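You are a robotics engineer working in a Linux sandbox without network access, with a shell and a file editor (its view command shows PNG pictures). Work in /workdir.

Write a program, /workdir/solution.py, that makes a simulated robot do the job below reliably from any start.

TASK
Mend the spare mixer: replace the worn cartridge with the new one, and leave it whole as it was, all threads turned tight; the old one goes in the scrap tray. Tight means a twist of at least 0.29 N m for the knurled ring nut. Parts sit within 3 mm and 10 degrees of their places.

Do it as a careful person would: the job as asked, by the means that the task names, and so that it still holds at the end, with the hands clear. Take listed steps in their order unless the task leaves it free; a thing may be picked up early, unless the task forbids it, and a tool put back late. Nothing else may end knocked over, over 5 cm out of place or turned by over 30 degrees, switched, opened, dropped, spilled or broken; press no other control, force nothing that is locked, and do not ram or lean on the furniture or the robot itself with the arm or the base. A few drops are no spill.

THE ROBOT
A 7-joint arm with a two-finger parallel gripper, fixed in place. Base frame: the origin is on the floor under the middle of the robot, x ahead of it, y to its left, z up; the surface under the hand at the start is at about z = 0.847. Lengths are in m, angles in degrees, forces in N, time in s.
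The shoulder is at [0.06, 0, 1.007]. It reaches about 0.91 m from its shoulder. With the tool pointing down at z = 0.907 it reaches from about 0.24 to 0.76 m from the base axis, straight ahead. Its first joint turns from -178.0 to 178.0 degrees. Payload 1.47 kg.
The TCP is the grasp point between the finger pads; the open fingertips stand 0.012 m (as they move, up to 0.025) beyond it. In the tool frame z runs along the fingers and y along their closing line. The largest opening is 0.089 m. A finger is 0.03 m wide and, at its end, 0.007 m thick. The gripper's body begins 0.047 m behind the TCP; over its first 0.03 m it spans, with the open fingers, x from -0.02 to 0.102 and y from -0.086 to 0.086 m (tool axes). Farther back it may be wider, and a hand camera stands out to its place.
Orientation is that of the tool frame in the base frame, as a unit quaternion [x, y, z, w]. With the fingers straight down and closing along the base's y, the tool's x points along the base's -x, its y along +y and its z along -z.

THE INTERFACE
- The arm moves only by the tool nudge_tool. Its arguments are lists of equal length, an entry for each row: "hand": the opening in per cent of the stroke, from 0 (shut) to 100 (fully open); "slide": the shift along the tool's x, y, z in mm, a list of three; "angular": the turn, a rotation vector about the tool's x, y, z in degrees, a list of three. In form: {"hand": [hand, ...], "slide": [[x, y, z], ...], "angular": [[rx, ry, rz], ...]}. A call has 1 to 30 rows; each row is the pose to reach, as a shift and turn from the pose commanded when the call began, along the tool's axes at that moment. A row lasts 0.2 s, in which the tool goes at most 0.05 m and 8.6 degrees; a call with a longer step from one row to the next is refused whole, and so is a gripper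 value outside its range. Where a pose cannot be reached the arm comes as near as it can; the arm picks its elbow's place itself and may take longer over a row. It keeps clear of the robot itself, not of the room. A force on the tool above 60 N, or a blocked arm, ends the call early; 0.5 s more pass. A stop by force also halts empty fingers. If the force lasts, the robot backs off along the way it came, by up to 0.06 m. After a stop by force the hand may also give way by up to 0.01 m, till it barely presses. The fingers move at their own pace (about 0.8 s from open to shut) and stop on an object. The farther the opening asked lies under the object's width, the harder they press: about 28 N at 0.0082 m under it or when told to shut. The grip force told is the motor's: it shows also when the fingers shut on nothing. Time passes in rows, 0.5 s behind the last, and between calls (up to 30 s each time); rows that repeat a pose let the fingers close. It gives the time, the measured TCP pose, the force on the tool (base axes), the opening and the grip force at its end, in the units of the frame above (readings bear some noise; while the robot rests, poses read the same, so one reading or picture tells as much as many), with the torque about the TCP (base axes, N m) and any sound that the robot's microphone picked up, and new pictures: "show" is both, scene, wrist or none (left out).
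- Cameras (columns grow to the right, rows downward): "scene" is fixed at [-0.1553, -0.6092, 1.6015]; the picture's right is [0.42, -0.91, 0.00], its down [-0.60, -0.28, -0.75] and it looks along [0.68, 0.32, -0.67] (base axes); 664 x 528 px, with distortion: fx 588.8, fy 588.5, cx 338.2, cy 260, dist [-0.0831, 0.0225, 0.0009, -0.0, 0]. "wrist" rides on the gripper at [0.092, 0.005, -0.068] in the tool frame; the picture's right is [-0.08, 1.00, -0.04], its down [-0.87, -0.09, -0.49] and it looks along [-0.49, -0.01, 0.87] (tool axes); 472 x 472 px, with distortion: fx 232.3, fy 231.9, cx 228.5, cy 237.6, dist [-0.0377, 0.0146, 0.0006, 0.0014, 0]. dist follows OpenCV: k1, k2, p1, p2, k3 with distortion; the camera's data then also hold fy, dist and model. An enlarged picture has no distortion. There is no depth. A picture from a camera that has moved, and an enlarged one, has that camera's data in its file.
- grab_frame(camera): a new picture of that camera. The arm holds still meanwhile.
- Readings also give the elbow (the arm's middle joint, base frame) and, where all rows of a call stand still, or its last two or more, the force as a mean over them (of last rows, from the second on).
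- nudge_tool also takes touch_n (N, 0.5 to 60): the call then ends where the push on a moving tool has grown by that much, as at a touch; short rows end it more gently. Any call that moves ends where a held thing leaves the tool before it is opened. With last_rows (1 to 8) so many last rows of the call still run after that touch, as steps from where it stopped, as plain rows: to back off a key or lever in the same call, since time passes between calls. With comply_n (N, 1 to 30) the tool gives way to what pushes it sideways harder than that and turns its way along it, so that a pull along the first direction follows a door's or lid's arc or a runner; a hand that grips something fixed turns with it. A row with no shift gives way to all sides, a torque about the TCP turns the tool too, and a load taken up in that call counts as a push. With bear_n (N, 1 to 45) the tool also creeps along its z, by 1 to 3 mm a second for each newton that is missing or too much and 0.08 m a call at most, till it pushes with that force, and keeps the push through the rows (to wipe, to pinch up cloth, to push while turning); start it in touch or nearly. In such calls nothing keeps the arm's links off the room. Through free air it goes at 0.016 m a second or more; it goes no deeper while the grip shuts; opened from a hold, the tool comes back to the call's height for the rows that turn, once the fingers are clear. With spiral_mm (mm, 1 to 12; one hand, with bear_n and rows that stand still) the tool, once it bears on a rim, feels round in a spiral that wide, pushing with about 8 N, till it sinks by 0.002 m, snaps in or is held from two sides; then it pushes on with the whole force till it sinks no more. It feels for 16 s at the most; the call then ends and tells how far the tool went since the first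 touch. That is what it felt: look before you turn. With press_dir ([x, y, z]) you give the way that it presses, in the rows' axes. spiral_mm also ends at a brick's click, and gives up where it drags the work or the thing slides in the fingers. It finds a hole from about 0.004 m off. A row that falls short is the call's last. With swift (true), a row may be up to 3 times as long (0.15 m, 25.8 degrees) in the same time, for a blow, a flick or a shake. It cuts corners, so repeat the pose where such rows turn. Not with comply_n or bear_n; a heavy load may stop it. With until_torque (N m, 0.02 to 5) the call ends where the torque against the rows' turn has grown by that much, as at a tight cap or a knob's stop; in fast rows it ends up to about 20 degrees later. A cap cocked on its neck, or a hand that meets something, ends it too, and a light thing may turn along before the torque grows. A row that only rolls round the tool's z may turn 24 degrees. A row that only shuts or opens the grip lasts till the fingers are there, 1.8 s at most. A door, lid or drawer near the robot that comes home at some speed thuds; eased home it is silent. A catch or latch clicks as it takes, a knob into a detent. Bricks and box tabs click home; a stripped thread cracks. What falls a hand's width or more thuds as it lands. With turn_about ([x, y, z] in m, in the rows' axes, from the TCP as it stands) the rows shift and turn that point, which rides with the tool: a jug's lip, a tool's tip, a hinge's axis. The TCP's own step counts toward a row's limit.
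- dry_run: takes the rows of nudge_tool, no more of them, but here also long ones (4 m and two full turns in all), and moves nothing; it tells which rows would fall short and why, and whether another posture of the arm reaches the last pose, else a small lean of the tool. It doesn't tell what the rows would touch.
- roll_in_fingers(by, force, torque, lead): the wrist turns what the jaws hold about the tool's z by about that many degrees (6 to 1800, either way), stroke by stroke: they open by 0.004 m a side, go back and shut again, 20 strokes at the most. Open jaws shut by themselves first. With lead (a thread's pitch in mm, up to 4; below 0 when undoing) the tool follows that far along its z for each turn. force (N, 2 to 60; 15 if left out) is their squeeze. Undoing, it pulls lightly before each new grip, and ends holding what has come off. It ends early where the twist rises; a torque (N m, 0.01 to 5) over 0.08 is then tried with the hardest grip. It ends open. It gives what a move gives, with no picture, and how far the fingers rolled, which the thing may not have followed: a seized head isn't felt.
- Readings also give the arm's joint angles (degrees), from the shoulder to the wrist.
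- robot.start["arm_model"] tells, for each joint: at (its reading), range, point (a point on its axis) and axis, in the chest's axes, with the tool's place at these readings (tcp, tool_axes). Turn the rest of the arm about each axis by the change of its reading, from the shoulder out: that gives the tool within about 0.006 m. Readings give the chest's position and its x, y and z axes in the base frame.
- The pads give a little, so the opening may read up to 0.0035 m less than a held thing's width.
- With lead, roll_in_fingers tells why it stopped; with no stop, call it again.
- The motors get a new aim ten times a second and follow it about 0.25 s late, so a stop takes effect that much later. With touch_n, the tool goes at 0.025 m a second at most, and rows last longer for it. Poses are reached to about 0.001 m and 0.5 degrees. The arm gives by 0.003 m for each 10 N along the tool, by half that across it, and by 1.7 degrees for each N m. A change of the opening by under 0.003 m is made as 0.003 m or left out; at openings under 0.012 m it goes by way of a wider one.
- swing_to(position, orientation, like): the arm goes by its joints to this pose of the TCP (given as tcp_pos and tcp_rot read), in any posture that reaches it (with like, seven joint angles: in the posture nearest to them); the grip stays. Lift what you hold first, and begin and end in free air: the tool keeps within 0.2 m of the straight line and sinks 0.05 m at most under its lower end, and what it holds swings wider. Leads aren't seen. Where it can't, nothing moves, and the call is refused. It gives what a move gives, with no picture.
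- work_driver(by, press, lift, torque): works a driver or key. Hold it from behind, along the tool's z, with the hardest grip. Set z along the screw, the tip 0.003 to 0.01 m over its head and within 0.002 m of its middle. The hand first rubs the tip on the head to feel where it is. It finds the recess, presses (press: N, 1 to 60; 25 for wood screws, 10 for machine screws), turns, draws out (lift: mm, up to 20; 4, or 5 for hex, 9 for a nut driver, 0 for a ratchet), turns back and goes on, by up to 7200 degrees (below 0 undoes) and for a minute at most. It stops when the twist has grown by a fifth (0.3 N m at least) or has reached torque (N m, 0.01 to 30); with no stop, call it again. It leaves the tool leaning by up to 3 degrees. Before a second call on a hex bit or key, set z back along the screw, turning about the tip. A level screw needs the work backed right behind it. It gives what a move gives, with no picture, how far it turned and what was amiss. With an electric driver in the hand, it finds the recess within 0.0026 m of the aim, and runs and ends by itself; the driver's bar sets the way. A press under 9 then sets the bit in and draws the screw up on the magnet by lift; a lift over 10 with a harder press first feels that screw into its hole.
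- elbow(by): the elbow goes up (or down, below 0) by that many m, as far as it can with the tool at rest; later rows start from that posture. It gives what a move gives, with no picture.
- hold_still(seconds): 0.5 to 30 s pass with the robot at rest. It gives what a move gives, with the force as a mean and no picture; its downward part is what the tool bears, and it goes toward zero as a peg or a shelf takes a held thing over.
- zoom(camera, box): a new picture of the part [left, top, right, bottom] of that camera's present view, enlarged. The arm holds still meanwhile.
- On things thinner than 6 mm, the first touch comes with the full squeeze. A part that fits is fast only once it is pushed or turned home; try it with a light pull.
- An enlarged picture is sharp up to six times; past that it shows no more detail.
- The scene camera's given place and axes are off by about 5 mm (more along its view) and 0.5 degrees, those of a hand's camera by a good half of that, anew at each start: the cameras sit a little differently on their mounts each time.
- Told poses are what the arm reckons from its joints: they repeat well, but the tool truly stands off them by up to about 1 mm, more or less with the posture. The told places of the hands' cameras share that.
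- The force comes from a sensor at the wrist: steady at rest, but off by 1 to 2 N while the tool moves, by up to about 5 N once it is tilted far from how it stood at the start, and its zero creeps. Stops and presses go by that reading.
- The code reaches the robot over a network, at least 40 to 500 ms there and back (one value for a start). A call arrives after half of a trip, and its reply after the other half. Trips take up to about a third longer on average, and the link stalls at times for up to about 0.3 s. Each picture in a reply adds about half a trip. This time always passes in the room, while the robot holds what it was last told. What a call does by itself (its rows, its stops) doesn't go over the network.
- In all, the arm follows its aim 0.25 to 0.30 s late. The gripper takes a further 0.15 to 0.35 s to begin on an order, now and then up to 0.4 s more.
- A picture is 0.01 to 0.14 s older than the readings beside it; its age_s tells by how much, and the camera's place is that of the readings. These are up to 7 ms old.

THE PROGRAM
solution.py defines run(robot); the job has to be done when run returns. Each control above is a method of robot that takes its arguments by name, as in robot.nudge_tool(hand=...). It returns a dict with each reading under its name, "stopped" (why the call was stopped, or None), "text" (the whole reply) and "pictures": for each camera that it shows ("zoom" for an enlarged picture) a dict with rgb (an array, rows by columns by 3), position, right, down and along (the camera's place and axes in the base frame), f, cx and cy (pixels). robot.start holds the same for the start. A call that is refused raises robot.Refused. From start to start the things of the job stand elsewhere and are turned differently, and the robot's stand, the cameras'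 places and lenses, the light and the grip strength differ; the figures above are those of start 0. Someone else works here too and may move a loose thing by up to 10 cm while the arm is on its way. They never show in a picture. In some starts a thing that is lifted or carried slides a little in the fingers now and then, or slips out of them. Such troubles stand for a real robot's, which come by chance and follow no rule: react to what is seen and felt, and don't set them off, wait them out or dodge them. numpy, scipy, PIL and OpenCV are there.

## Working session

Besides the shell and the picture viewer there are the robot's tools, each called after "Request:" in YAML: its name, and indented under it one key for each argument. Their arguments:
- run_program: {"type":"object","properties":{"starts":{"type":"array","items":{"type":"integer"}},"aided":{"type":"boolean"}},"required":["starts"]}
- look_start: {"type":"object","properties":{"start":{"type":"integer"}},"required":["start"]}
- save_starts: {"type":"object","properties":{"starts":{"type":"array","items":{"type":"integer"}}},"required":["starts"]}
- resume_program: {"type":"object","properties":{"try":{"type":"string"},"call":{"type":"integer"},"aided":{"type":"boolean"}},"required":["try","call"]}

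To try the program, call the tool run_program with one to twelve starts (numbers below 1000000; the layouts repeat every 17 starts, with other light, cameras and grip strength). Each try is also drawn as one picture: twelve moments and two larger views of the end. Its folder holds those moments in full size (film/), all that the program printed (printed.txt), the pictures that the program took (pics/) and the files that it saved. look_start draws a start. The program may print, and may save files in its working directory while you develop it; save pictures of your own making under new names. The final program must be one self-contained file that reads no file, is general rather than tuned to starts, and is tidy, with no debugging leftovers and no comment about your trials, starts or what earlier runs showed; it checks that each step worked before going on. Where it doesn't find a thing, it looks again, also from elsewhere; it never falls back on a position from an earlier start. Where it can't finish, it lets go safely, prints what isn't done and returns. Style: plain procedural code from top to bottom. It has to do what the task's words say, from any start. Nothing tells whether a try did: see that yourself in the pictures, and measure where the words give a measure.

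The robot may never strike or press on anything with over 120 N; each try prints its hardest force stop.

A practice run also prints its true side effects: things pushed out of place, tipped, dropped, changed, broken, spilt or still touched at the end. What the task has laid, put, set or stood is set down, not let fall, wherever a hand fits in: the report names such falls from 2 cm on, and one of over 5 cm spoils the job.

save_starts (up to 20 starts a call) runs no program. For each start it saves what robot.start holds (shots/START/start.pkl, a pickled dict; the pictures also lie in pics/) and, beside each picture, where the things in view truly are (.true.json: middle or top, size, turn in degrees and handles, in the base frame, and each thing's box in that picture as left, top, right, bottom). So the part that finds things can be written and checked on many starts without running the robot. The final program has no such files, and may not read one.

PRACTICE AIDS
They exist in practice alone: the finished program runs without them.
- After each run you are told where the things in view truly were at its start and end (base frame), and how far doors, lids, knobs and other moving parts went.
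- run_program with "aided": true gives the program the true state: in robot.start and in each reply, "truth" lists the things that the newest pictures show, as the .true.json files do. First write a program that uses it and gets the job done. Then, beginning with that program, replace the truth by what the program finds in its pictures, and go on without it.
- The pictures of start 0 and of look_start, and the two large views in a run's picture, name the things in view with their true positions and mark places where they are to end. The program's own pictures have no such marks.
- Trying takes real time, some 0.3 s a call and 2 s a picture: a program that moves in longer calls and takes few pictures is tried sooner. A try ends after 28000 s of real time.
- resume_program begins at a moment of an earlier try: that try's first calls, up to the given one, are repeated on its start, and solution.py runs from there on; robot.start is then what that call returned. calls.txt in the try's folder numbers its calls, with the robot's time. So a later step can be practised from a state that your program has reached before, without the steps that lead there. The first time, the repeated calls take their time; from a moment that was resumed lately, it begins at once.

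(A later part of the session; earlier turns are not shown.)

```bash
cd /workdir; sed -n 1,560p dev/core.py
```

```text
"""Replaces the worn cartridge of a mixer tap.

The hand camera finds the work by colour and by fitting the outlines of the parts to its pictures; touch gives the
mixer's exact axis and heights. Lever, shroud and ring nut come off and are stood on free spots, the worn cartridge is
set in the scrap tray, the new one goes in, and the three parts go back on.

Lengths are in metres and angles in degrees. Shapes are in millimetres and are scaled to the mixer at hand.
"""
from types import SimpleNamespace

import cv2
import numpy as np
from scipy.spatial.transform import Rotation

# A shape has a turned profile ("lathe": radius, z), blocks with and without sharp edges ("bars" and "screens": x0, x1,
# half width, z0, z1, rise along x) and flat circles ("marks": x, y, radius, z). Handle, spout and lug point along x.
LEVER = {"lathe": [(21.3, 0), (21.3, 25.4), (18.25, 28.45)], "bars": [(15, 77.8, 7.2, 21.3, 23.8, 10.2)],
         "marks": [(8.3, 5.1, 2.35, 28.45), (8.3, -5.1, 2.35, 28.45)]}
SHROUD = {"lathe": [(23.8, 0), (23.8, 25.2), (21.8, 28.6)], "marks": [(0, 0, 9.8, 28.6)]}
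NUT = {"lathe": [(20.6, 0), (20.6, 21.2)], "marks": [(0, 0, 9.6, 21.2)]}
CARTRIDGE = {"lathe": [(12.65, 1.6), (12.65, 29.45), (9.15, 29.45), (9.15, 46.65)],
             "bars": [(-3.5, 3.5, 3.5, 46.65, 63.4, 0), (10, 16, 2.35, 21.85, 29.3, 0)]}
BOARD = {"bars": [(-60.7, 60.7, 75.75, 0, 15, 0)]}
STAND = {"lathe": [(28.4, 15), (23.8, 24.6), (23.8, 91.2), (16, 110)], "bars": [(-50.5, 70.85, 75.75, 0, 15, 0)],
         "screens": [(0, 112, 11, 50, 88, 0), (-12, 12, 100, 0, 8, 0)]}
MIXER = {"lathe": [(28.4, 15), (23.8, 24.6), (23.8, 91.2), (23.8, 116.4), (21.8, 119.8), (9, 119.8), (9, 124.45),
                   (21.3, 124.45), (21.3, 149.8), (18.25, 152.9)],
         "bars": STAND["bars"] + [(15, 77.8, 7.2, 145.7, 148.3, 10.2)], "screens": STAND["screens"],
         "marks": [(8.3, 5.1, 2.35, 152.9), (8.3, -5.1, 2.35, 152.9)]}

# seat: height of the part's foot on the mixer; top: its own height on the axis; shoulder: the level above which it is
# gripped; width: its width there; entry: below this height over the seat it can no longer catch on a rim.
PARTS = {
    "lever": SimpleNamespace(shape=LEVER, seat=124.45, top=28.45, shoulder=0, width=42.2, entry=3.5),
    "shroud": SimpleNamespace(shape=SHROUD, seat=91.2, top=28.6, shoulder=0, width=46.7, entry=5),
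    "nut": SimpleNamespace(shape=NUT, seat=98.5, top=21.2, shoulder=0, width=40.5, entry=3),
    "worn cartridge": SimpleNamespace(shape=CARTRIDGE, seat=81, top=63.4, shoulder=30, width=17.9, entry=26),
    "new cartridge": SimpleNamespace(shape=CARTRIDGE, seat=81, top=63.4, shoulder=30, width=17.9, entry=26),
}
STEM_TOP = 145          # mm
NUT_TIGHT = 92          # mm, foot of the nut when it is screwed home
PITCH = 1.5             # mm

# Log ratios red/green and blue/green, less those of the table: middle and half width.
TINTS = {"table": ((0, 0), (0.052, 0.1)), "wood": ((0.3, -0.19), (0.14, 0.15)),
         "red": ((0.95, -0.05), (0.4, 0.5)), "blue": ((-0.3, 0.7), (0.55, 0.45))}
MOUNT_PLAY = [0.002, 0.002, 0.004, 0.004, 0.004, 0.004]     # how far the camera may sit off its data, m and rad

SHOULDER = np.array([0.06, 0, 1.007])
FLIP = np.diag([1.0, -1, -1])   # between the tool's axes and the hand's, whose z is up when the fingers point down
TIPS = 0.0245                   # nearly shut fingertips beyond the TCP
OPENING = 0.0889
MAX_TWIST = 155
CELL = 0.005
UP = np.array([0, 0, 1.0])

arm = SimpleNamespace()
site = SimpleNamespace()


class Mishap(Exception):
    """A step did not come out as it should."""


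# ---------------------------------------------------------------- geometry

def unit(angle):
    return np.array([np.cos(np.radians(angle)), np.sin(np.radians(angle)), 0 * angle]).T


def heading(v):
    return np.degrees(np.arctan2(v[..., 1], v[..., 0]))


def wrap(angle):
    return (angle + 180) % 360 - 180


def apart(a, b):
    return np.linalg.norm((a - b)[..., :2], axis=-1)


def turn(axes, angles):
    return Rotation.from_euler(axes, angles, degrees=True).as_matrix()


def grid(*spans):
    """All points of a box round zero; a span is half the length and the step."""
    axes = [np.arange(-round(half / step), round(half / step) + 1) * step for half, step in spans]
    return np.stack(np.meshgrid(*axes, indexing="ij"), -1).reshape(-1, len(axes))


def upright(shape, p, yaw, scale):
    """A body: a shape with its place, its turn, and its scale across and along its z."""
    return {"shape": shape, "p": np.array(p, float), "R": turn("z", yaw), "scale": np.array(scale, float)}


def placed(body, points):
    return body["p"] + np.asarray(points) @ (body["R"] * body["scale"][[0, 0, 1]] / 1000).T


def carried(body, p, R):
    """The body as seen from outside a frame that stands at p, R."""
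    return dict(body, p=p + R @ body["p"], R=R @ body["R"])


def yaw_of(body):
    return heading(body["R"][:, 0])


def pieces(body):
    """The corner points of the body's convex pieces."""
    shape, groups = body["shape"], []
    for x0, x1, half, z0, z1, rise in shape.get("bars", []) + shape.get("screens", []):
        groups.append([(x, y, z + lift) for x, lift in ((x0, 0), (x1, rise)) for y in (-half, half) for z in (z0, z1)])
    if "lathe" in shape:
        groups.append(np.vstack([r * unit(np.arange(0, 360, 30)) + z * UP for r, z in shape["lathe"]]))
    return [placed(body, group) for group in groups]


def inside(shape, points, skin=0.3):
    x, y, z = np.moveaxis(points, -1, 0)
    hit = np.zeros(x.shape, bool)
    if "lathe" in shape:
        radii, levels = np.array(shape["lathe"], float).T
        hit = np.hypot(x, y) + skin < np.minimum(*(np.interp(z + dz, levels, radii, 0, 0) for dz in (-skin, skin)))
    for x0, x1, half, z0, z1, rise in shape.get("bars", []) + shape.get("screens", []):
        level = z - rise * (x - x0) / (x1 - x0)
        hit |= (x > x0 + skin) & (x < x1 - skin) & (abs(y) < half - skin) & (level > z0 + skin) & (level < z1 - skin)
    return hit


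def outline(shape, eye, step):
    """Points and tangents of those edges of a shape that an eye sees."""
    lathe = shape.get("lathe", [])
    lines, points, tangents = [], [], []
    for (r, z0), (_, z1) in zip(lathe, lathe[1:]):
        if z1 - z0 > 8 and np.hypot(*eye[:2]) > 1.5 * r:
            for side in (1, -1):
                flank = r * unit(heading(eye) + side * np.degrees(np.arccos(r / np.hypot(*eye[:2]))))
                lines.append((flank + z0 * UP, flank + z1 * UP))
    for x0, x1, half, z0, z1, rise in shape.get("bars", []):
        low, top = ([(x0, -half, z), (x1, -half, z + rise), (x1, half, z + rise), (x0, half, z)] for z in (z0, z1))
        lines += [*zip(top, top[1:] + top[:1]), *zip(low, low[1:] + low[:1]), *zip(low, top)]
    for a, b in np.array(lines, float):
        length = np.linalg.norm(b - a)
        count = int(np.clip(length, 8, 70) / step)
        points.append(a + np.linspace(0.15, 0.85, count)[:, None] * (b - a))
        tangents.append(np.tile((b - a) / length, (count, 1)))
    for x, y, r, z in shape.get("marks", []) + [(0, 0, r, z) for r, z in lathe]:
        angles = np.linspace(0, 360, int(max(6.3 * r, 30) / step), endpoint=False)
        points.append((x, y, z) + r * unit(angles))
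        tangents.append(unit(angles + 90))
    points, tangents = np.vstack(points), np.vstack(tangents)
    rays = (eye - points) / np.linalg.norm(eye - points, axis=1)[:, None]
    hidden = inside(shape, points + np.geomspace(0.7, 170, 40)[:, None, None] * rays).any(0)
    seen = ~hidden & (abs((rays * tangents).sum(1)) < 0.96)
    return points[seen], tangents[seen]


# ---------------------------------------------------------------- pictures

def as_view(picture):
    """An undistorted, smoothed picture with its pinhole camera and a field of edge directions."""
    K = np.array([[picture["f"], 0, picture["cx"]], [0, picture.get("fy", picture["f"]), picture["cy"]], [0, 0, 1.0]])
    rgb = np.ascontiguousarray(picture["rgb"])
    if "dist" in picture:
        maps = cv2.initUndistortRectifyMap(K, np.array(picture["dist"], float), None, K, rgb.shape[1::-1], cv2.CV_32FC1)
        rgb = cv2.remap(rgb, *maps, cv2.INTER_LINEAR, borderMode=cv2.BORDER_REPLICATE)
    tone = cv2.GaussianBlur(rgb.astype(np.float32), (0, 0), 1.0)
    logs = np.log(tone + 12)
    gx, gy = (cv2.Sobel(logs, cv2.CV_32F, *order, scale=0.125) for order in ((1, 0), (0, 1)))
    xx, yy, xy = (gx * gx).sum(2), (gy * gy).sum(2), (gx * gy).sum(2)
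    grain = np.sqrt(np.percentile(xx + yy, 35))
    edges = np.dstack([xx - yy, 2 * xy]) / (xx + yy + (3 * grain + 0.01) ** 2)[..., None]
    return {"K": K, "eye": np.array(picture["position"], float),
            "axes": np.array([picture["right"], picture["down"], picture["along"]], float).T,
            "tone": tone, "chroma": cv2.GaussianBlur(logs[..., [0, 2]] - logs[..., [1]], (0, 0), 0.8),
            "grain": grain, "edges": edges.astype(np.float32)}


def remount(view, fix):
    """The view with its camera shifted and turned along its own axes."""
    return dict(view, eye=view["eye"] + view["axes"] @ fix[:3],
                axes=view["axes"] @ Rotation.from_rotvec(fix[3:]).as_matrix())


def project(view, points):
    h = (points - view["eye"]) @ (view["axes"] @ view["K"].T)
    return h[..., :2] / np.maximum(h[..., 2:], 1e-3)


def sample(image, uv):
    uv = np.clip(uv, -9, 9999).astype(np.float32)
    return cv2.remap(image, uv[..., 0], uv[..., 1], cv2.INTER_LINEAR)


def likeness(view, colour):
    """How like a colour each pixel is, from 0 to 1. The table round the work serves as the white balance."""
    seen = sample(view["chroma"], project(view, site.cells[50:-50:4, 50:-50:4])).reshape(-1, 2)
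    seen = seen[seen.any(1)]
    if len(seen) < 20:
        seen = view["chroma"][::20, ::20].reshape(-1, 2)
    table = np.median(seen[seen[:, 0] <= np.percentile(seen[:, 0], 60)], 0)
    middle, width = TINTS[colour]
    return 0.5 ** ((((view["chroma"] - table - middle) / width) ** 2).sum(2) ** 2).astype(np.float32)


def edge_points(view, body, step):
    """The body's visible edge points: in its own frame, in the picture, and their normals there."""
    eye = 1000 * body["R"].T @ (view["eye"] - body["p"]) / body["scale"][[0, 0, 1]]
    points, tangents = outline(body["shape"], eye, step)
    uv = project(view, placed(body, points))
    along = project(view, placed(body, points + 0.1 * tangents)) - uv
    return points, uv, along[:, ::-1] * [1, -1] / (np.linalg.norm(along, axis=1)[:, None] + 1e-9)


def match(views, bodies, shifts, slack):
    """Moves each body by the shift at which its edges best follow the pictures' and ranks them, best first."""
    fields, ranked = [], []
    for view in views:
        blur = max(1.0, slack * view["K"][0, 0] / np.linalg.norm(bodies[0]["p"] - view["eye"]))
        fields.append(cv2.GaussianBlur(view["edges"], (0, 0), blur) * float(np.hypot(1, blur / 2)))
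    for body in bodies:
        total = np.zeros(len(shifts))
        for view, field in zip(views, fields):
            points, _, n = edge_points(view, body, 4.0)
            seen = sample(field, project(view, placed(body, points) + shifts[:, None]))
            along = seen[..., 0] * (n[:, 0] ** 2 - n[:, 1] ** 2) + seen[..., 1] * 2 * n[:, 0] * n[:, 1]
            total += np.minimum(along, 1).mean(1)
        ranked.append(dict(body, p=body["p"] + shifts[total.argmax()], score=total.max() / len(views)))
    return sorted(ranked, key=lambda body: -body["score"])


def nearest_edges(view, uv, normals, reach):
    """For each point the pixels along its normal to the nearest edge, and how clear that edge is."""
    offsets = np.arange(-np.ceil(reach) - 2, np.ceil(reach) + 2.5, 0.5)
    across, side = uv[:, None] + offsets[:, None] * normals[:, None], normals[:, None, ::-1] * [1, -1]
    line = np.mean([sample(view["tone"], across + k * side) for k in (-3, -1.5, 0, 1.5, 3)], 0)
    step = np.linalg.norm(line[:, 2:] - line[:, :-2], axis=2)
    left, mid, right = step[:, :-2], step[:, 1:-1], step[:, 2:]
    contrast = (mid / (line[:, 2:-2].mean(2) + 12)) ** 2
    clear = contrast / (contrast + (2 * view["grain"] + 0.01) ** 2) * (mid >= left) * (mid > right)
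    best = np.arange(len(uv)), (clear * np.exp(-(offsets[2:-2] / reach) ** 2)).argmax(1)
    fraction = 0.25 * (right[best] - left[best]) / np.maximum(2 * mid[best] - left[best] - right[best], 1e-6)
    within = ((uv > reach + 5) & (uv < np.array(view["tone"].shape[1::-1]) - reach - 6)).all(1)
    return offsets[2:-2][best[1]] + np.clip(fraction, -0.5, 0.5), clear[best] * within


def nudged(body, x):
    return dict(body, p=body["p"] + x[:3], R=Rotation.from_rotvec(x[3:6]).as_matrix() @ body["R"],
                scale=body["scale"] + x[6:8])


def refine(views, body, play, slack):
    """Draws the body's edges onto the pictures'; its score is the share of them that land.

    play tells how far these may be off: place (3), turn (3, rad), scale (2) and the camera's mount (6). Each single
    camera may also be a little off to its sides.
    """
    play = np.diag(np.r_[play, np.zeros(14 - len(play)), [0.0004] * 2 * len(views)])
    play = play[play.any(1)]
    q = np.zeros(len(play))
    for share in (1, 1, 1, 0.7, 0.7, 0.5, 0.5, 0.35, 0.25, 0.2, 0.15, 0.1, 0.1):
        trials = np.vstack([q @ play, q @ play + 0.01 * play])
        bodies = [nudged(body, x) for x in trials]
        A, b, hits = [np.eye(len(q))], [-q], []
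        for i, view in enumerate(views):
            reach = max(2.0, share * slack * view["K"][0, 0] / np.linalg.norm(body["p"] - view["eye"]))
            cameras = [remount(view, x[8:14] + np.r_[x[14 + 2 * i:16 + 2 * i], 0, 0, 0, 0]) for x in trials]
            points, uv, normals = edge_points(cameras[0], bodies[0], 1.5)
            miss, clear = nearest_edges(view, uv, normals, reach)
            weight = clear / (1 + (2 * miss / reach) ** 2) / (1.2 + 0.15 * reach)
            moved = np.array([project(camera, placed(trial, points)) for camera, trial in zip(cameras, bodies)])
            A.append(((moved[1:] - uv) * normals).sum(2).T / 0.01 * weight[:, None])
            b.append(miss * weight)
            hits.append((clear > 0.4) & (abs(miss) < 1.5))
        q += np.linalg.lstsq(np.vstack(A), np.concatenate(b), rcond=None)[0]
    return dict(nudged(body, q @ play), mount=(q @ play)[8:14], score=np.concatenate(hits).mean())


# ---------------------------------------------------------------- the arm

def hand_pose():
    return np.array(arm.reply["tcp_pos"], float), Rotation.from_quat(arm.reply["tcp_rot"]).as_matrix() @ FLIP


def tcp():
    return hand_pose()[0]


def force():
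    return np.array(arm.reply.get("mean force", arm.reply["force"]), float)


def stance(p, yaw, lean=0):
    """A pose as radius and bearing from the shoulder, height, the wrist's twist, and the lean toward the camera."""
    bearing = heading(p - SHOULDER)
    return np.stack(np.broadcast_arrays(apart(p, SHOULDER), bearing, p[..., 2], wrap(bearing - yaw), lean), -1)


def stance_now():
    p, R = hand_pose()
    return stance(p, heading(R[:, 1]) - 90, np.degrees(np.arctan2(R[2, 0], R[2, 2])))


def pose_of(stances):
    radius, bearing, z, twist, lean = np.asarray(stances).T
    p = SHOULDER + (radius * unit(bearing).T).T + np.multiply.outer(z - SHOULDER[2], UP)
    return p, turn("ZY", np.array([bearing - twist, -lean]).T)


def ceiling(radius):
    """The greatest height of the TCP at this radius, with the fingers down."""
    return SHOULDER[2] - 0.247 + np.sqrt(np.maximum(0.642 ** 2 - (radius - 0.076) ** 2, 0))


def send(slides, turns=None, **options):
    """Runs rows, keeps track of what is heard and held, and tells why the call stopped, if it did."""
    turns = np.zeros((len(slides), 3)) if turns is None else turns
    arm.reply = arm.robot.nudge_tool(hand=[arm.hand] * len(slides), slide=np.asarray(slides, float).tolist(),
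                                     angular=np.asarray(turns, float).tolist(), **options)
    text, stopped = arm.reply["text"], arm.reply["stopped"]
    if "snap" in text or "pop" in text:
        arm.snapped = text.rfind("snap") > text.rfind("pop")
    if arm.load and ("left the tool" in (stopped or "") or arm.reply["finger_gap"] < 0.003):
        arm.load = None
        raise Mishap("it slipped out of the fingers")
    return stopped


def follow(stances, step=0.03, **options):
    """Moves through the stances. A stop is an answer where a touch is asked for, and a mishap elsewhere."""
    path = [stance_now()]
    for goal in stances:
        d = goal - path[-1]
        length = np.linalg.norm([d[0], np.radians(d[1]) * max(goal[0], path[-1][0]), d[2]])
        count = int(max(length / step, np.hypot(d[1] - d[3], d[4]) / 7)) + 1
        path += list(np.linspace(path[-1], goal, count + 1)[1:])
    for chunk in np.array_split(np.array(path[1:]), (len(path) + 20) // 22):
        (p, R), (places, turns) = hand_pose(), pose_of(chunk)
        try:
            stopped = send(1000 * (places - p) @ R @ FLIP,
                           Rotation.from_matrix(R.T @ turns).as_rotvec(degrees=True) @ FLIP, **options)
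        except arm.robot.Refused:
            raise Mishap("the arm fell behind its path") from None
        if stopped and "touch_n" not in options:
            raise Mishap(stopped)
        if stopped:
            return stopped
    return None


def settle(goal):
    """Goes to a stance and takes up what the joints' friction leaves over."""
    follow([goal], 0.015)
    for _ in range(3):
        if np.linalg.norm(tcp() - pose_of(goal)[0]) < 0.0005:
            break
        follow([goal + (stance_now() - goal) * [0.4, 0.4, 0.4, 0, 0]])


def go_to_height(z, step=0.02, **options):
    goal = stance_now()
    goal[2] = z
    return follow([goal], step, **options)


def shift(by):
    """A small step that ends at rest, so that the force reads true."""
    send([1000 * np.asarray(by) @ hand_pose()[1] @ FLIP] * 3)


def roll(angle, sink=0, step=22, **options):
    """Turns the wrist clockwise, as seen from above, while it sinks by so many millimetres."""
    shares = np.linspace(0, 1, int(abs(angle) / step) + 2)[1:, None]
    return send(shares * sink * UP, shares * angle * UP, **options)


def jaws(gap):
    arm.hand = float(np.clip(100 * gap / OPENING, 0, 100))
    send([[0, 0, 0]])


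def force_at_rest():
    shift([0, 0, 0])
    return force()


def give_way(load):
    """The sideways step that takes most of this load off the tool."""
    return 0.0001 * load * [1, 1, 0] * (np.hypot(*load[:2]) > 2.5)


def ease(zero):
    """Lets the arm's springiness out, so that it does not jump when the fingers open."""
    for _ in range(6):
        load = force() - zero
        if np.linalg.norm(load) < 4:
            break
        shift(give_way(load) + 0.0003 * load[2] * UP)


def drive(z, limit, zero, until_snap=False):
    """Pushes or pulls straight toward a height, with no more than a force, and tells whether it got there."""
    way = np.sign(z - tcp()[2])
    for _ in range(45):
        load = force() - zero
        spare = limit + way * load[2]
        if way * (z - tcp()[2]) < 0 or spare < 0 or (until_snap and arm.snapped):
            break
        shift(give_way(load) + way * min(0.003, 0.0004 * (spare + 3)) * UP)
    arrived = way * (z - tcp()[2]) < 0
    ease(zero)
    return arrived


def wide_view():
    return remount(as_view(arm.robot.grab_frame(camera="wrist")["pictures"]["wrist"]), arm.mount)


def close_view(point, radius):
    """An enlarged view of a ball round a point."""
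    p, R = hand_pose()
    local = R.T @ (point - p)
    size = np.array(arm.camera["tone"].shape[1::-1])
    half = radius * arm.camera["K"][0, 0] / ((local - arm.camera["eye"]) @ arm.camera["axes"][:, 2])
    half = np.clip(half, 25, size.min() / 2 - 1)
    middle = np.clip(project(arm.camera, local), half, size - half)
    reply = arm.robot.zoom(camera="wrist", box=[int(v) for v in (*(middle - half), *(middle + half))])
    return remount(as_view(reply["pictures"]["zoom"]), arm.mount)


# ---------------------------------------------------------------- the map of the table

def disc(radius):
    return cv2.getStructuringElement(cv2.MORPH_ELLIPSE, (2 * radius + 1, 2 * radius + 1))


def filled(size, corners):
    return cv2.fillConvexPoly(np.zeros(size[:2], np.uint8), cv2.convexHull(np.int32(np.clip(corners, -9e3, 9e3))), 1)


def cell_of(points):
    return np.clip(np.round((points - site.cells[0, 0])[..., :2] / CELL).astype(int), 0, len(site.cells) - 1)


def centre_map(centre):
    site.cells = centre + grid((110 * CELL, CELL), (110 * CELL, CELL), (0, 1)).reshape(221, 221, 3)


def overlay(views, masks, level):
    """The sum of the views' masks on a plane at that level over the table."""
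    return sum(sample(mask, project(view, site.cells + level * UP)) for view, mask in zip(views, masks))


def peaks(heat, radius):
    """The strength and place of each blob of about this radius, strongest first."""
    heat = np.subtract(*(cv2.GaussianBlur(np.float32(heat), (0, 0), k * radius / CELL) for k in (0.7, 1.8)))
    tops = (heat == cv2.dilate(heat, disc(int(1.5 * radius / CELL)))) & (heat > 0.15 * heat.max())
    return sorted(zip(heat[tops], site.cells[tops]), key=lambda peak: -peak[0])[:6]


def find_tray():
    votes = overlay(site.views, [likeness(view, "red") for view in site.views], 0.02)
    for _, place in peaks(votes ** 2, 0.06):
        middle = tuple(cell_of(place))
        labels = cv2.connectedComponents(np.uint8(votes > 0.6 * cv2.dilate(votes, disc(5))[middle]))[1]
        label = cv2.dilate(np.float32(labels), disc(5))[middle]
        centre, (length, width), yaw = cv2.minAreaRect(np.float32(site.cells[labels == label][:, :2]))
        solid = (labels == label).sum() * CELL ** 2 > 0.7 * length * width
        if solid and 0.075 < min(length, width) and max(length, width) < 0.19:
            shape = {"bars": [(-500 * length, 500 * length, 500 * width, 0, 28, 0)]}
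            return upright(shape, [*centre, place[2]], yaw, [1, 1])
    raise Mishap("the scrap tray is not in sight")


def open_ground(view):
    """Where a picture shows the bare table, the board or the tray."""
    mask = np.uint8(likeness(view, "table") > 0.5)
    for body, colour in ((site.stand, "wood"), (site.tray, "red")):
        area = cv2.dilate(filled(mask.shape, project(view, pieces(body)[0])), disc(4))
        mask |= cv2.dilate(area & (likeness(view, colour) > 0.3), disc(3))
    return cv2.dilate(cv2.erode(mask, disc(2)), disc(3))


def draw_map():
    """Carves the space over the table: it is free wherever two views see open ground through it."""
    site.tray = find_tray()
    masks = [open_ground(view) for view in site.views]
    solid = np.uint8(overlay(site.views, masks, 0.01) < 2)
    overhang = cv2.dilate(solid, disc(4))
    site.heights = np.zeros(solid.shape, np.float32)
    for level in np.arange(0.01, 0.3, 0.01):
        solid = cv2.dilate(solid, disc(1)) & overhang & (overlay(site.views, masks, level) < 2)
        site.heights[solid > 0] = level + 0.015
    site.ground = np.float32(overlay(site.views, masks, 0.02))


def obstacles():
    """Heights over the table, the known things by their shapes, with a narrow, a fair and a wide margin."""
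    known = np.zeros_like(site.heights)
    for body in (site.stand, site.tray, *site.parts.values()):
        for corners in pieces(body):
            area = filled(known.shape, cell_of(corners)[:, ::-1])
            site.heights[cv2.dilate(area, disc(3)) > 0] = 0
            known = np.maximum(known, area * np.float32(corners[:, 2].max() - site.stand["p"][2]))
    return np.dstack([cv2.dilate(np.maximum(known, site.heights), disc(margin)) for margin in (1, 3, 6)])


def hand_points(gap):
    """Points on the underside of fingers, knuckles, body, camera, plug and wrist, and of what is held."""
    slabs = [(-0.015, 0.015, gap / 2 + 0.009, -0.024), (-0.015, 0.015, gap / 2 + 0.04, 0.02),
             (-0.03, 0.03, 0.086, 0.045), (0, 0.12, 0.03, 0.04), (-0.07, 0.05, 0.06, 0.08), (-0.1, 0.1, 0.1, 0.19)]
    points = [(x, y, z) for x0, x1, half, z in slabs for x in np.linspace(x0, x1, int((x1 - x0) / 0.02) + 2)
              for y in np.linspace(-half, half, int(half / 0.01) + 2)]
    for corners in pieces(arm.load) if arm.load else []:
        points += [*corners, corners.mean(0)]
    return np.array(points)


def intrusion(stances, gap):
    """How far the hand would have to rise from each stance to clear all things, for each of the three margins."""
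    places, turns = pose_of(stances)
    points = places[:, None] + hand_points(gap) @ turns.transpose(0, 2, 1)
    heights = obstacles()[tuple(np.moveaxis(cell_of(points), -1, 0))]
    return np.where(heights > 0, site.stand["p"][2] + heights - points[..., 2:], -1).max(1)


def awkwardness(stances, gap):
    """A cost for each stance: things in the way, the end of the reach, the end of the wrist's range."""
    crowding = np.maximum(intrusion(stances, gap), 0) @ [100, 20, 2]
    stretch = np.maximum(stances[:, 2] - ceiling(stances[:, 0]), 0) + np.maximum(0.3 - stances[:, 0], 0)
    return crowding + 100 * stretch + 100 * (abs(stances[:, 3]) > MAX_TWIST) + 0.0002 * abs(stances[:, 3])


def travel(goal):
    """Goes up, across and down to a stance, clear of all things; it stays higher if the stance itself is not clear."""
    start, routes, gap = stance_now(), [], arm.reply["finger_gap"]
    d = goal - start
    count = int(max(np.hypot(d[0], np.radians(d[1]) * goal[0]) / 0.022, abs(d[1] - d[3]) / 6.5)) + 2
    for bend in (0, 0.07, 0.14, 0.21):
        path = np.linspace(start, goal, count + int(bend / 0.015))
        path[:, 0] -= bend * np.sin(np.linspace(0, np.pi, len(path)))
        needed = path[:, 2] + intrusion(path, gap)[:, 1] + 0.02
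        path[:, 2] = np.minimum(max(needed.max(), start[2], goal[2]), ceiling(path[:, 0]))
        routes.append((30 * max((needed - path[:, 2]).max(), 0.01) + bend, path))
    path = min(routes, key=lambda route: route[0])[1]
    end = goal.copy()
    end[2] = min(path[-1, 2], goal[2] + max(intrusion(goal[None], gap)[0, 0] + 0.01, 0))
    follow([*path, end])


def rise():
    """Straight up, till the fingers and what they hold are over the stem or the parts."""
    here = stance_now()
    over = level(STEM_TOP + 15 if apart(tcp(), site.stand["p"]) < 0.06 else 70)[2] + hang() + 0.015
    go_to_height(max(here[2], min(over, ceiling(here[0]))), 0.01)
```

```bash
cd /workdir; sed -n 560,1100p dev/core.py; cat dev/dbg.py
```

```text
def hang():
    """How far the fingers, or what they hold, reach under the TCP."""
    return -(hand_points(0) @ hand_pose()[1].T)[:, 2].min()


def level(millimetres):
    """The point on the mixer's axis at this nominal height."""
    return placed(site.stand, millimetres * UP)


# ---------------------------------------------------------------- finding things

def survey(centre, swerve=0):
    """Wide views from high up, from beyond a place and from before it."""
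    radius, bearing = stance(centre, 0)[:2]
    far = min(radius + 0.05, 0.15 + np.sqrt(0.63 ** 2 - (arm.high + 0.206 - SHOULDER[2]) ** 2))
    near = max(radius - 0.25, 0.3)
    here = stance_now()
    inner = min(here[0], 0.076 + np.sqrt(0.635 ** 2 - (arm.high + 0.247 - SHOULDER[2]) ** 2))
    follow([np.array([r, here[1], min(arm.high, ceiling(r)), here[3], 0]) for r in np.linspace(here[0], inner, 4)])
    site.views = []
    for r, side, twist, lean in ((near, 22, -140, 0), (inner, 38, -45, 0), (far, 14, 0, 20), (far, -14, 0, 20),
                                 (inner, -38, 45, 0), (near, -22, 140, 0)):
        follow([np.array([r, bearing + side + swerve, arm.high, twist, lean])], 0.04)
        site.views.append(wide_view())


def board_places(views):
    """Where the views agree on a wooden patch of the board's size, at any likely height."""
    masks = [likeness(view, "wood") for view in views]
    found = []
    for height in np.arange(-0.12, 0.15, 0.015) if len(views) > 1 else [0.015]:
        found += [(value, place + height * UP) for value, place in peaks(overlay(views, masks, height) ** 2, 0.06)]
    return [place for _, place in sorted(found, key=lambda peak: -peak[0])]


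def fit_mixer(views, place):
    """Fits the board, then the whole mixer on it, and with them the camera's seat on its bracket."""
    boards = [upright(BOARD, place + 0.015 * UP, yaw, [s, s]) for yaw in range(0, 180, 6) for s in (0.88, 0.97, 1.07)]
    board = match(views, boards, grid((0.056, 0.008), (0.056, 0.008), (0.06, 0.012)), 0.005)[0]
    board = refine(views, board, [0.02, 0.02, 0.02, 0, 0, 0.1, 0.1, 0] + MOUNT_PLAY, 0.012)
    wide = board["scale"][0]
    mixers = [upright(MIXER, board["p"] - 0.01 * wide * unit(yaw), yaw, [wide, tall])
              for yaw in (yaw_of(board), yaw_of(board) + 180) for tall in np.arange(0.76, 1.22, 0.02)]
    mixer = match([remount(view, board["mount"]) for view in views], mixers,
                  grid((0.004, 0.002), (0.004, 0.002), (0.009, 0.003)), 0.0015)[0]
    return refine(views, mixer, [0.01, 0.01, 0.01, 0, 0, 0.05, 0.05, 0.05] + MOUNT_PLAY, 0.006)


def adopt(mixer, fix):
    """Takes this as the mixer's pose, with all its parts on it, and corrects the camera's mount."""
    arm.mount = arm.mount + fix
    site.views = [remount(view, fix) for view in site.views]
    site.stand = dict(mixer, shape=STAND)
    site.parts = {name: seated(name) for name in ("lever", "shroud", "nut", "worn cartridge")}
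    centre_map(mixer["p"])
    draw_map()
    site.first_ground = site.ground


def seated(name):
    return dict(site.stand, shape=PARTS[name].shape, p=level(PARTS[name].seat))


def viewpoint(point, yaws, distance, slant):
    """The stances from which the camera sees a point from that far and that slanted."""
    eye = point + distance * (np.sin(np.radians(slant)) * unit(yaws) + np.cos(np.radians(slant)) * UP)
    return stance(eye - turn("z", yaws[:, None]) @ arm.camera["eye"], yaws)


def find_mixer():
    scene = as_view(arm.robot.start["pictures"]["scene"])
    along = scene["axes"][:, 2]
    aim = scene["eye"] + along * (arm.high - 0.375 - scene["eye"][2]) / along[2]
    centre_map(aim)
    guesses = [place for place in board_places([scene]) if 0.38 < apart(place, SHOULDER) < 0.8][:1] + [aim]
    guesses += [SHOULDER + turn("z", side) @ (aim - SHOULDER) for side in (30, -30)]
    for attempt in range(5):
        guess = guesses[attempt % len(guesses)]
        centre_map(guess)
        try:
            survey(guess)
            place = (board_places(site.views + [scene]) or [guess])[0]
            mixer = fit_mixer(site.views, place)
            if mixer["score"] < 0.62:
                continue
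            if apart(mixer["p"], guess) > 0.13:
                guesses.insert(attempt + 1, mixer["p"])
                continue
            adopt(mixer, mixer["mount"])
            views = []
            for side, slant in ((-85, 30), (0, 5), (85, 30)):
                yaw = heading(mixer["p"] - SHOULDER) + np.array([side])
                travel(viewpoint(level(160), yaw, 0.2, slant)[0])
                views.append(close_view(level(150), 0.09))
            mixer = refine(site.views + views, mixer, [0.01, 0.01, 0.01, 0, 0, 0.05, 0.05, 0.05] + MOUNT_PLAY, 0.006)
            if mixer["score"] > 0.65:
                return adopt(mixer, mixer["mount"])
        except Mishap as trouble:
            print(f"Looking again: {trouble}.")
    raise Mishap("the mixer and the tray were not found")


def resting_poses(name, place, floor):
    """The ways in which a part can lie on a level surface, with its middle over a place."""
    shape, poses = PARTS[name].shape, []
    for yaw in range(0, 360, 10 if "bars" in shape else 360):
        poses.append(upright(shape, [*place[:2], floor], yaw, site.stand["scale"]))
    return poses


def floor_under(place):
    """The height of the board, the tray's bottom or the table at a place."""
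    for body, height in ((site.stand, 15), (site.tray, 4)):
        if filled(site.heights.shape, cell_of(pieces(body)[0])[:, ::-1])[tuple(cell_of(place))]:
            return level(height)[2]
    return level(0)[2]


def inspect(name, place):
    """Looks closely at a place from two sides; gives the part's pose if it is there."""
    middle = np.array([*place[:2], floor_under(place) + 0.025])
    yaws = np.arange(0, 360, 15)
    stances = [viewpoint(middle, yaws, 0.18, slant) for slant in (0, 31)]
    best = np.argmin(sum(awkwardness(options, OPENING) for options in stances))
    jaws(0.07)
    views = []
    for options in stances:
        travel(options[best])
        views.append(close_view(middle, 0.1 if name == "lever" else 0.055))
    poses = match(views, resting_poses(name, place, floor_under(place)), grid((0.024, 0.0015), (0.024, 0.0015), (0, 1)), 0.001)
    fits = [refine(views, pose, [0.003, 0.003, 0.001, 0, 0, 0.2], 0.003) for pose in poses[:3]]
    body = max(fits, key=lambda fit: fit["score"])
    if body["score"] < 0.58:
        return None
    if name == "new cartridge":
        yaws = yaw_of(body) + np.arange(0, 360, 90)
        lugs = np.array([placed(dict(body, R=turn("z", yaw)), [(14.3, y, 29) for y in (-1, 0, 1)]) for yaw in yaws])
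        redness = sum(sample(view["chroma"], project(view, lugs))[..., 0].sum(1) for view in views[:1])
        body = refine(views, dict(body, R=turn("z", yaws[redness.argmax()])), [0.001, 0.001, 0.001, 0, 0, 0.1], 0.001)
    return body


def find(name):
    """Looks for a loose part where it was last seen, then wherever the last survey suggests."""
    places = [site.parts[name]["p"]] if name in site.parts else []
    if name == "new cartridge":
        heat = overlay(site.views, [likeness(view, "blue") for view in site.views], 0.015) ** 2
    else:
        heat = (site.first_ground - site.ground) / np.maximum(site.first_ground, 3)
    others = [body["p"] for other, body in site.parts.items() if other != name]
    places += [place for _, place in peaks(heat, 0.015) if all(apart(place, other) > 0.028 for other in others)]
    for place in places:
        body = inspect(name, place)
        if body:
            site.parts[name] = body
            return body
        if site.parts.pop(name, None):
            raise Mishap("it is no longer where it was")
    raise Mishap("it is not in sight")


# ---------------------------------------------------------------- handling parts

def width(name):
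    return PARTS[name].width * site.stand["scale"][0] / 1000


def grip_point(name, body):
    return placed(body, PARTS[name].shoulder * UP) + (TIPS + 0.002) * UP


def on_mixer(body):
    return apart(body["p"], site.stand["p"]) < 0.01


def grip_stance(name, body, gap):
    """The best way to take an upright part, given the room round it and, for keyed parts, round the mixer."""
    offsets = np.array([180, 165, 195, 150, 210, 0, 15, -15, 30, -30]) if name == "lever" else np.arange(0, 360, 15)
    here = stance(grip_point(name, body), yaw_of(body) + offsets)
    cost = awkwardness(here, gap)
    if name in ("lever", "new cartridge"):
        cost += 2 * awkwardness(stance(grip_point(name, seated(name)), yaw_of(site.stand) + offsets), gap)
    if name == "lever":
        cost += 0.1 * abs(np.sin(np.radians(offsets)))
    return here[cost.argmin()]


def over_mixer(point):
    """The stance with the most room at a point on the mixer's axis."""
    options = stance(point, yaw_of(site.stand) + np.arange(0, 360, 15))
    return options[awkwardness(options, 0.06).argmin()]


def raised(goal, by):
    return goal + [0, 0, by, 0, 0]


def feel_top(name, press=False):
    """The height of a part's top on the mixer, by the fingertips. They press it home first if asked."""
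    part = PARTS[name]
    top = level((NUT_TIGHT + 1 if name == "nut" else part.seat) + part.top) + TIPS * UP
    go_to_height(max(tcp()[2], level(STEM_TOP + 10)[2] + TIPS + 0.01))
    jaws(width("new cartridge") + 0.007 if name in ("shroud", "nut") else 0)
    goal = stance(top, stance_now()[1] - stance_now()[3])
    settle(raised(goal, 0.012))
    zero = force_at_rest()
    if not follow([raised(goal, -0.014)], 0.002, touch_n=3):
        raise Mishap(f"the {name} is not on the mixer")
    if press:
        drive(top[2] - 0.004, 48, zero, until_snap=name != "new cartridge")
        settle(raised(goal, tcp()[2] - top[2] + 0.005))
        follow([raised(goal, -0.014)], 0.002, touch_n=3)
    height = tcp()[2] - TIPS
    follow([raised(goal, 0.015)])
    return height


def gauge_mixer():
    """Sets the heights right by touching the lever."""
    lever = site.parts.pop("lever")
    goal = grip_stance("lever", lever, 0.07)
    site.parts["lever"] = lever
    travel(raised(goal, 0.055))
    site.tops = {"lever": feel_top("lever")}
    error = (site.tops["lever"] + 0.0005 - level(PARTS["lever"].seat + PARTS["lever"].top)[2]) * UP
    adopt(dict(site.stand, p=site.stand["p"] + error), np.r_[arm.camera["axes"].T @ error, 0, 0, 0])


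def centre_on_shroud():
    """Finds the axis by letting the shroud draw the shut fingers to itself, two ways, and trues the camera on it."""
    point = grip_point("shroud", site.parts["shroud"])
    yaws = yaw_of(site.stand) + np.array([135, 225])
    travel(raised(stance(point, yaws[0]), 0.065))
    site.tops["shroud"] = feel_top("shroud")
    for yaw in yaws:
        jaws(width("shroud") + 0.016)
        roll(stance(point, yaw)[3] - stance_now()[3])
        settle(stance(point, yaw))
        jaws(0)
        shift([0, 0, 0])
        if abs(arm.reply["finger_gap"] - width("shroud")) > 0.003:
            raise Mishap("the shroud is not between the fingers")
        point = point + unit(yaw + 90) * ((tcp() - point) @ unit(yaw + 90))
    jaws(width("shroud") + 0.016)
    site.stand["p"] = np.array([*point[:2], site.stand["p"][2]])
    site.parts.update({name: seated(name) for name in ("shroud", "nut", "worn cartridge")})


def weigh_up(name):
    """Sees how the part sits in the fingers."""
    p, R = hand_pose()
    view = close_view(p - 0.012 * R[:, 2], 0.048)
    view = dict(view, eye=R.T @ (view["eye"] - p), axes=R.T @ view["axes"])
    poses = [carried(arm.load, 0, turn("y", pitch)) for pitch in (0, 6, -6, 12, -12, 20, -20)]
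    poses = poses[:1] + match([view], poses, grid((0.014, 0.0007), (0, 1), (0.014, 0.0007)), 0.0005)[:2]
    fits = [refine([view], pose, [0.003, 0.0005, 0.003, 0.005, 0.05, 0.02], 0.002) for pose in poses]
    best = max(fits, key=lambda fit: fit["score"])
    if best["score"] > 0.5:
        arm.load = dict(best, p=best["p"] * [1, 0, 1])
    return best["score"] > 0.5


def holding_at(foot, yaws):
    """The stances in which the held part stands upright on a point."""
    lean = np.degrees(np.arctan2(arm.load["R"][0, 2], arm.load["R"][2, 2]))
    turns = turn("ZY", np.c_[yaws, np.full(len(yaws), -lean)])
    return stance(foot - turns @ arm.load["p"], yaws, lean)


def pick(name):
    """Takes a part off the mixer or up from where it stands."""
    body = site.parts[name] if name in site.parts and on_mixer(site.parts[name]) else find(name)
    gap = width(name) + 0.02
    del site.parts[name]
    goal = grip_stance(name, body, gap)
    site.parts[name] = body
    clear = np.vstack(pieces(body))[:, 2].max() + TIPS + 0.012 - goal[2]
    jaws(gap)
    travel(raised(goal, clear))
    settle(raised(goal, clear))
    if follow([goal], 0.005, touch_n=6):
        raise Mishap("the fingers met something on the way down")
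    settle(goal)
    zero = force_at_rest()
    jaws(0)
    del site.parts[name]
    if abs(arm.reply["finger_gap"] - width(name)) > 0.003:
        jaws(gap)
        raise Mishap("the fingers did not close on it")
    p, R = hand_pose()
    arm.load = carried(body, -R.T @ p, R.T)
    if on_mixer(body) and not drive(p[2] + PARTS[name].entry / 1000 + 0.004, 50, zero):
        let_go(name)
        raise Mishap("it does not come off")
    rise()


def let_go(name):
    site.parts[name] = carried(arm.load, *hand_pose())
    arm.load = None
    jaws(arm.reply["finger_gap"] + 0.02)


def set_down(name, foot, yaw):
    """Lowers the held part onto a point till it touches, and lets go."""
    travel(raised(holding_at(foot, np.array([yaw]))[0], 0.035))
    weigh_up(name)
    goal = holding_at(foot, np.array([yaw]))[0]
    touched = follow([raised(goal, 0.008)], 0.005, touch_n=4) or follow([raised(goal, -0.012)], 0.002, touch_n=3)
    if not touched or tcp()[2] > goal[2] + 0.008:
        raise Mishap("the spot for it is not clear")
    let_go(name)
    rise()


def set_aside(name):
    """Stands the held part on a free spot near the mixer."""
    heights = obstacles()[..., 0]
    room = cv2.distanceTransform(np.uint8(heights == 0), cv2.DIST_L2, 5)[::3, ::3] * CELL
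    spots = site.cells[::3, ::3]
    usable = (room > 0.03) & (apart(spots, site.stand["p"]) < 0.36) & (abs(apart(spots, SHOULDER) - 0.5) < 0.15)
    spots, room, choices = spots[usable], room[usable], []
    if not len(spots):
        raise Mishap("there is no free spot for it")
    for twist in range(-90, 91, 30):
        yaws = heading(spots - SHOULDER) - twist
        cost = awkwardness(holding_at(spots, yaws), 0.07) + apart(spots, site.stand["p"]) + 4 * np.maximum(0.065 - room, 0)
        choices.append((cost.min(), spots[cost.argmin()], yaws[cost.argmin()]))
    set_down(name, *min(choices, key=lambda choice: choice[0])[1:])


def scrap(name):
    """Sets the held part down in the tray."""
    spots = np.repeat(placed(site.tray, grid((20, 10), (20, 10), (0, 1)) + 4 * UP), 24, 0)
    yaws = np.resize(np.arange(0, 360, 15), len(spots))
    best = np.argmin(awkwardness(raised(holding_at(spots, yaws), 0.03), 0.04) + 5 * apart(spots, site.tray["p"]))
    set_down(name, spots[best], yaws[best])


def put_on(name):
    """Lowers the held part onto the mixer's axis, feeling its way past the rims, and lets go."""
    part, foot = PARTS[name], seated(name)["p"]
    hover = level(STEM_TOP if name != "new cartridge" else 112)[2] + 0.008 - foot[2]

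    def home():
        if "bars" in part.shape:
            return holding_at(foot, np.array([yaw_of(site.stand) - yaw_of(arm.load)]))[0]
        options = holding_at(foot, yaw_of(site.stand) + np.arange(0, 360, 15))
        return options[awkwardness(options, 0.06).argmin()]

    travel(raised(home(), hover + 0.012))
    if not weigh_up(name) or abs(home()[4]) > 10 or abs(arm.load["p"][0]) > 0.009:
        raise Mishap("it has shifted in the fingers")
    goal = home()
    settle(raised(goal, hover))
    zero = force_at_rest()
    arm.snapped = False
    entry = goal[2] + part.entry * site.stand["scale"][1] / 1000
    for attempt in range(14):
        follow([raised(goal, -0.003)], 0.003, touch_n=5)
        if tcp()[2] < entry or drive(entry, 12, zero):
            break
        p, R = pose_of(home())
        goal = stance(p + 0.0006 * np.sqrt(attempt + 1) * unit(137.5 * attempt), heading(R[:, 0]), goal[4])
        caught = tcp()[2] + 0.004
        go_to_height(caught)
        settle(raised(goal, caught - goal[2]))
    else:
        raise Mishap("it catches on a rim")
    if name == "new cartridge":
        for twist in (3, -6, 9, -12, 16, -20, 0):
            drive(goal[2] + 0.001, 45, zero)
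            if tcp()[2] < goal[2] + 0.003:
                break
            roll(twist, step=3)
    let_go(name)
    site.parts[name] = seated(name)


def press_home(name):
    """Presses a part from above till it stands as low as it, or its forerunner, stood before."""
    for attempt in range(3):
        proud = feel_top(name, press=attempt > 0 or not arm.snapped) - site.tops[name]
        if abs(proud) < 0.001:
            break
    print(f"The {name} is on, {1000 * proud:+.1f} mm off the former height{', snapped in' if arm.snapped else ''}.")
    if abs(proud) > 0.002:
        raise Mishap("it does not go home")


def refit(name):
    put_on(name)
    press_home(name)


def transfer(name, put):
    """Picks a part and puts it somewhere. After a mishap it takes stock of the table and starts over."""
    for attempt in range(7):
        try:
            if attempt:
                rise()
                survey(site.stand["p"], (0, 0, 0, 10, 0, -10, 0)[attempt])
                draw_map()
            if arm.load:
                set_aside(name)
            pick(name)
            return put(name)
        except Mishap as trouble:
            print(f"Trouble with the {name}: {trouble}.")
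    raise Mishap(f"the {name} could not be moved")


# ---------------------------------------------------------------- the ring nut

def free_arc():
    """The widest range of the wrist's twist in which the hand clears all things round the nut."""
    twists = np.arange(-120, 121, 10)
    point = level(STEM_TOP) + TIPS * UP
    depth = intrusion(stance(point, heading(point - SHOULDER) - twists), 0.06)[:, 1]
    free = np.r_[0, depth <= max(np.percentile(depth, 25), 0.002), 0]
    starts, ends = np.flatnonzero(np.diff(free) > 0), np.flatnonzero(np.diff(free) < 0)
    widest = np.argmax(ends - starts)
    return twists[starts[widest]], twists[ends[widest] - 1]


def grip_nut(twist, lift, shut=True):
    point = level(NUT_TIGHT) + (TIPS + 0.001 + lift) * UP
    jaws(width("nut") + 0.014)
    roll(twist - stance_now()[3])
    settle(stance(point, heading(point - SHOULDER) - twist))
    if shut:
        jaws(0)
        if abs(arm.reply["finger_gap"] - width("nut")) > 0.003:
            jaws(width("nut") + 0.014)
            raise Mishap("the nut is not between the fingers")


def unscrew():
    """Undoes the nut stroke by stroke, till a light tug lifts it."""
    travel(over_mixer(level(STEM_TOP) + 0.04 * UP))
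    site.tops["nut"] = feel_top("nut")
    low, high = free_arc()
    zero = force_at_rest()
    for turned in range(0, 3000, high - low):
        grip_nut(high, min(turned / 360 * PITCH, 5) / 1000)
        roll(-10, step=3)
        roll(low - high + 10, (low - high) / 360 * PITCH, step=20)
        before = tcp()[2]
        shift(0.004 * UP)
        free = tcp()[2] > before + 0.0025 and (force() - zero)[2] > -3
        shift(-0.004 * UP)
        if free:
            jaws(width("nut") + 0.014)
            return rise()
    raise Mishap("the nut does not come free")


def screw_on(name):
    """Puts the nut on, runs it down and tightens it against the wrist's torque reading."""
    put_on(name)
    low, high = free_arc()
    for _ in range(0, 2400, high - low):
        grip_nut(low, 0.002)
        if roll(high - low, 1 + (high - low) / 360 * PITCH, step=10, until_torque=0.15):
            break
    for torque in (0.4, 0.4, 0.36, 0.33, 0.31):
        grip_nut((low + high) / 2, 0.0005, shut=False)
        arm.reply = arm.robot.roll_in_fingers(by=60, force=28, torque=torque, lead=PITCH)
        if "rose to the torque" in arm.reply["text"]:
            jaws(width("nut") + 0.014)
            proud = feel_top("nut") - site.tops["nut"]
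            print(f"The nut is tightened to {torque} N m, {1000 * proud:+.1f} mm off the former height.")
            return
    raise Mishap("the nut does not come tight")


# ---------------------------------------------------------------- the job

def wake(robot):
    """Reads the start and brings the arm into a posture with the elbow up and the wrist in mid-range."""
    vars(arm).update(robot=robot, reply=robot.start, hand=100.0, load=None, snapped=False, mount=np.zeros(6))
    vars(site).update(stand=None, parts={})
    p, R = hand_pose()
    camera = as_view(robot.start["pictures"]["wrist"])
    arm.camera = dict(camera, eye=R.T @ (camera["eye"] - p), axes=R.T @ camera["axes"])
    arm.high = p[2]
    radius, bearing = stance_now()[:2]
    go_to_height(min(p[2] + 0.05, ceiling(radius) - 0.01))
    for r in (radius, 0.4):
        p, R = pose_of(np.array([r, bearing, tcp()[2], 0, 0]))
        try:
            arm.reply = robot.swing_to(position=p.tolist(), orientation=Rotation.from_matrix(R @ FLIP).as_quat().tolist(),
                                       like=[float(bearing), 0, 0, 90, 0, 90, 0])
            return
        except robot.Refused:
            continue


def take_out_cartridge():
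    travel(over_mixer(level(STEM_TOP) + 0.04 * UP))
    site.tops["new cartridge"] = feel_top("worn cartridge")
    transfer("worn cartridge", scrap)


def run(robot):
    steps = [
        ("find the mixer and the tray", find_mixer),
        ("measure the mixer", gauge_mixer),
        ("find the new cartridge", find, "new cartridge"),
        ("take off the lever", transfer, "lever", set_aside),
        ("find the mixer's axis", centre_on_shroud),
        ("take off the shroud", transfer, "shroud", set_aside),
        ("undo the nut", unscrew),
        ("take off the nut", transfer, "nut", set_aside),
        ("put the worn cartridge in the tray", take_out_cartridge),
        ("put in the new cartridge", transfer, "new cartridge", refit),
        ("tighten the nut", transfer, "nut", screw_on),
        ("put on the shroud", transfer, "shroud", refit),
        ("put on the lever", transfer, "lever", refit),
    ]
    wake(robot)
    while steps:
        _, action, *arguments = steps[0]
        try:
            action(*arguments)
        except Mishap as trouble:
            print(f"Stopped: {trouble}. Not done: {', '.join(step[0] for step in steps)}.")
            return
        steps.pop(0)
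    go_to_height(min(tcp()[2] + 0.06, ceiling(stance_now()[0])))
    print("The mixer is mended.")


# ======== debugging wrapper (dev only)
import pickle, time, traceback
np.set_printoptions(precision=1, suppress=True, linewidth=200)
META=[]; DEPTH=[0]; TAG=['']
def state():
    r=arm.reply; s=stance_now()
    return f"t{r['t']:.0f} p{np.array(r['tcp_pos'])*1000} w{s[3]:.0f} l{s[4]:.1f} F{force()} gap{r['finger_gap']*1000:.1f}"
def short(x):
    if isinstance(x,dict) and 'p' in x: return f"<p{x['p']*1000} yaw{yaw_of(x):.1f} tilt{np.degrees(np.arccos(min(1,x['R'][2,2]))):.1f} s{x['scale']*100} sc{x.get('score',0):.2f}>"
    if isinstance(x,np.ndarray): return str(np.round(x,4).tolist()) if x.size<8 else 'arr'
    if isinstance(x,list): return 'list'
    if callable(x): return x.__name__
    return f"{x:.4f}" if isinstance(x,float) else str(x)
def traced(fn):
    def w(*a,**k):
        pad=' '*DEPTH[0]; head=f"{fn.__name__}({', '.join(short(x) for x in a)})"; old=TAG[0]; TAG[0]=head
        if fn.__name__ in LOUD: print(pad+'>'+head)
        DEPTH[0]+=1
        try: out=fn(*a,**k)
        finally: DEPTH[0]-=1; TAG[0]=old
        print(pad+head,'=',short(out),state(),short(arm.load) if fn.__name__=='weigh_up' else '')
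        return out
    w.__name__=fn.__name__
    return w
LOUD={'transfer','stand_up'}
for _n in 'survey fit_mixer adopt inspect feel_top centre_on_shroud weigh_up pick set_down put_on transfer free_arc unscrew drive stand_up'.split():
    if _n in globals(): globals()[_n]=traced(globals()[_n])
_send=send
def send(s,t=None,**k):
    try: return _send(s,t,**k)
    finally:
        r=arm.reply; ex=[l for l in r['text'].split('\n') if l.startswith(('heard','stopped')) or 'short' in l]
        if ex or np.linalg.norm(force())>8 and 'drive' not in TAG[0]: print(' '*DEPTH[0]+'!',' | '.join(ex).replace("the force on the tool changed by as much as was asked","TOUCH")[:60],state())
_as_view=as_view
def as_view(p):
    META.append(dict(tag=TAG[0],pic={k:v for k,v in p.items() if k!='rgb'},sum=int(p['rgb'].sum()),mount=arm.mount.copy(),pose=hand_pose(),stand=site.stand,load=arm.load))
    return _as_view(p)
_draw_map=draw_map; NM=[0]
def draw_map():
    _draw_map(); raw=site.heights.copy(); NM[0]+=1
    cv2.imwrite(f'map{NM[0]}.png',cv2.applyColorMap(np.uint8(np.hstack([raw,obstacles()[...,0]])/0.33*255),cv2.COLORMAP_TURBO))
_run=run
def run(robot):
    try: _run(robot)
    except Exception: traceback.print_exc(file=__import__('sys').stdout)
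    pickle.dump(META,open('meta2.pkl','wb'))
    print('cpu',time.process_time()); print(' '*3000)
```

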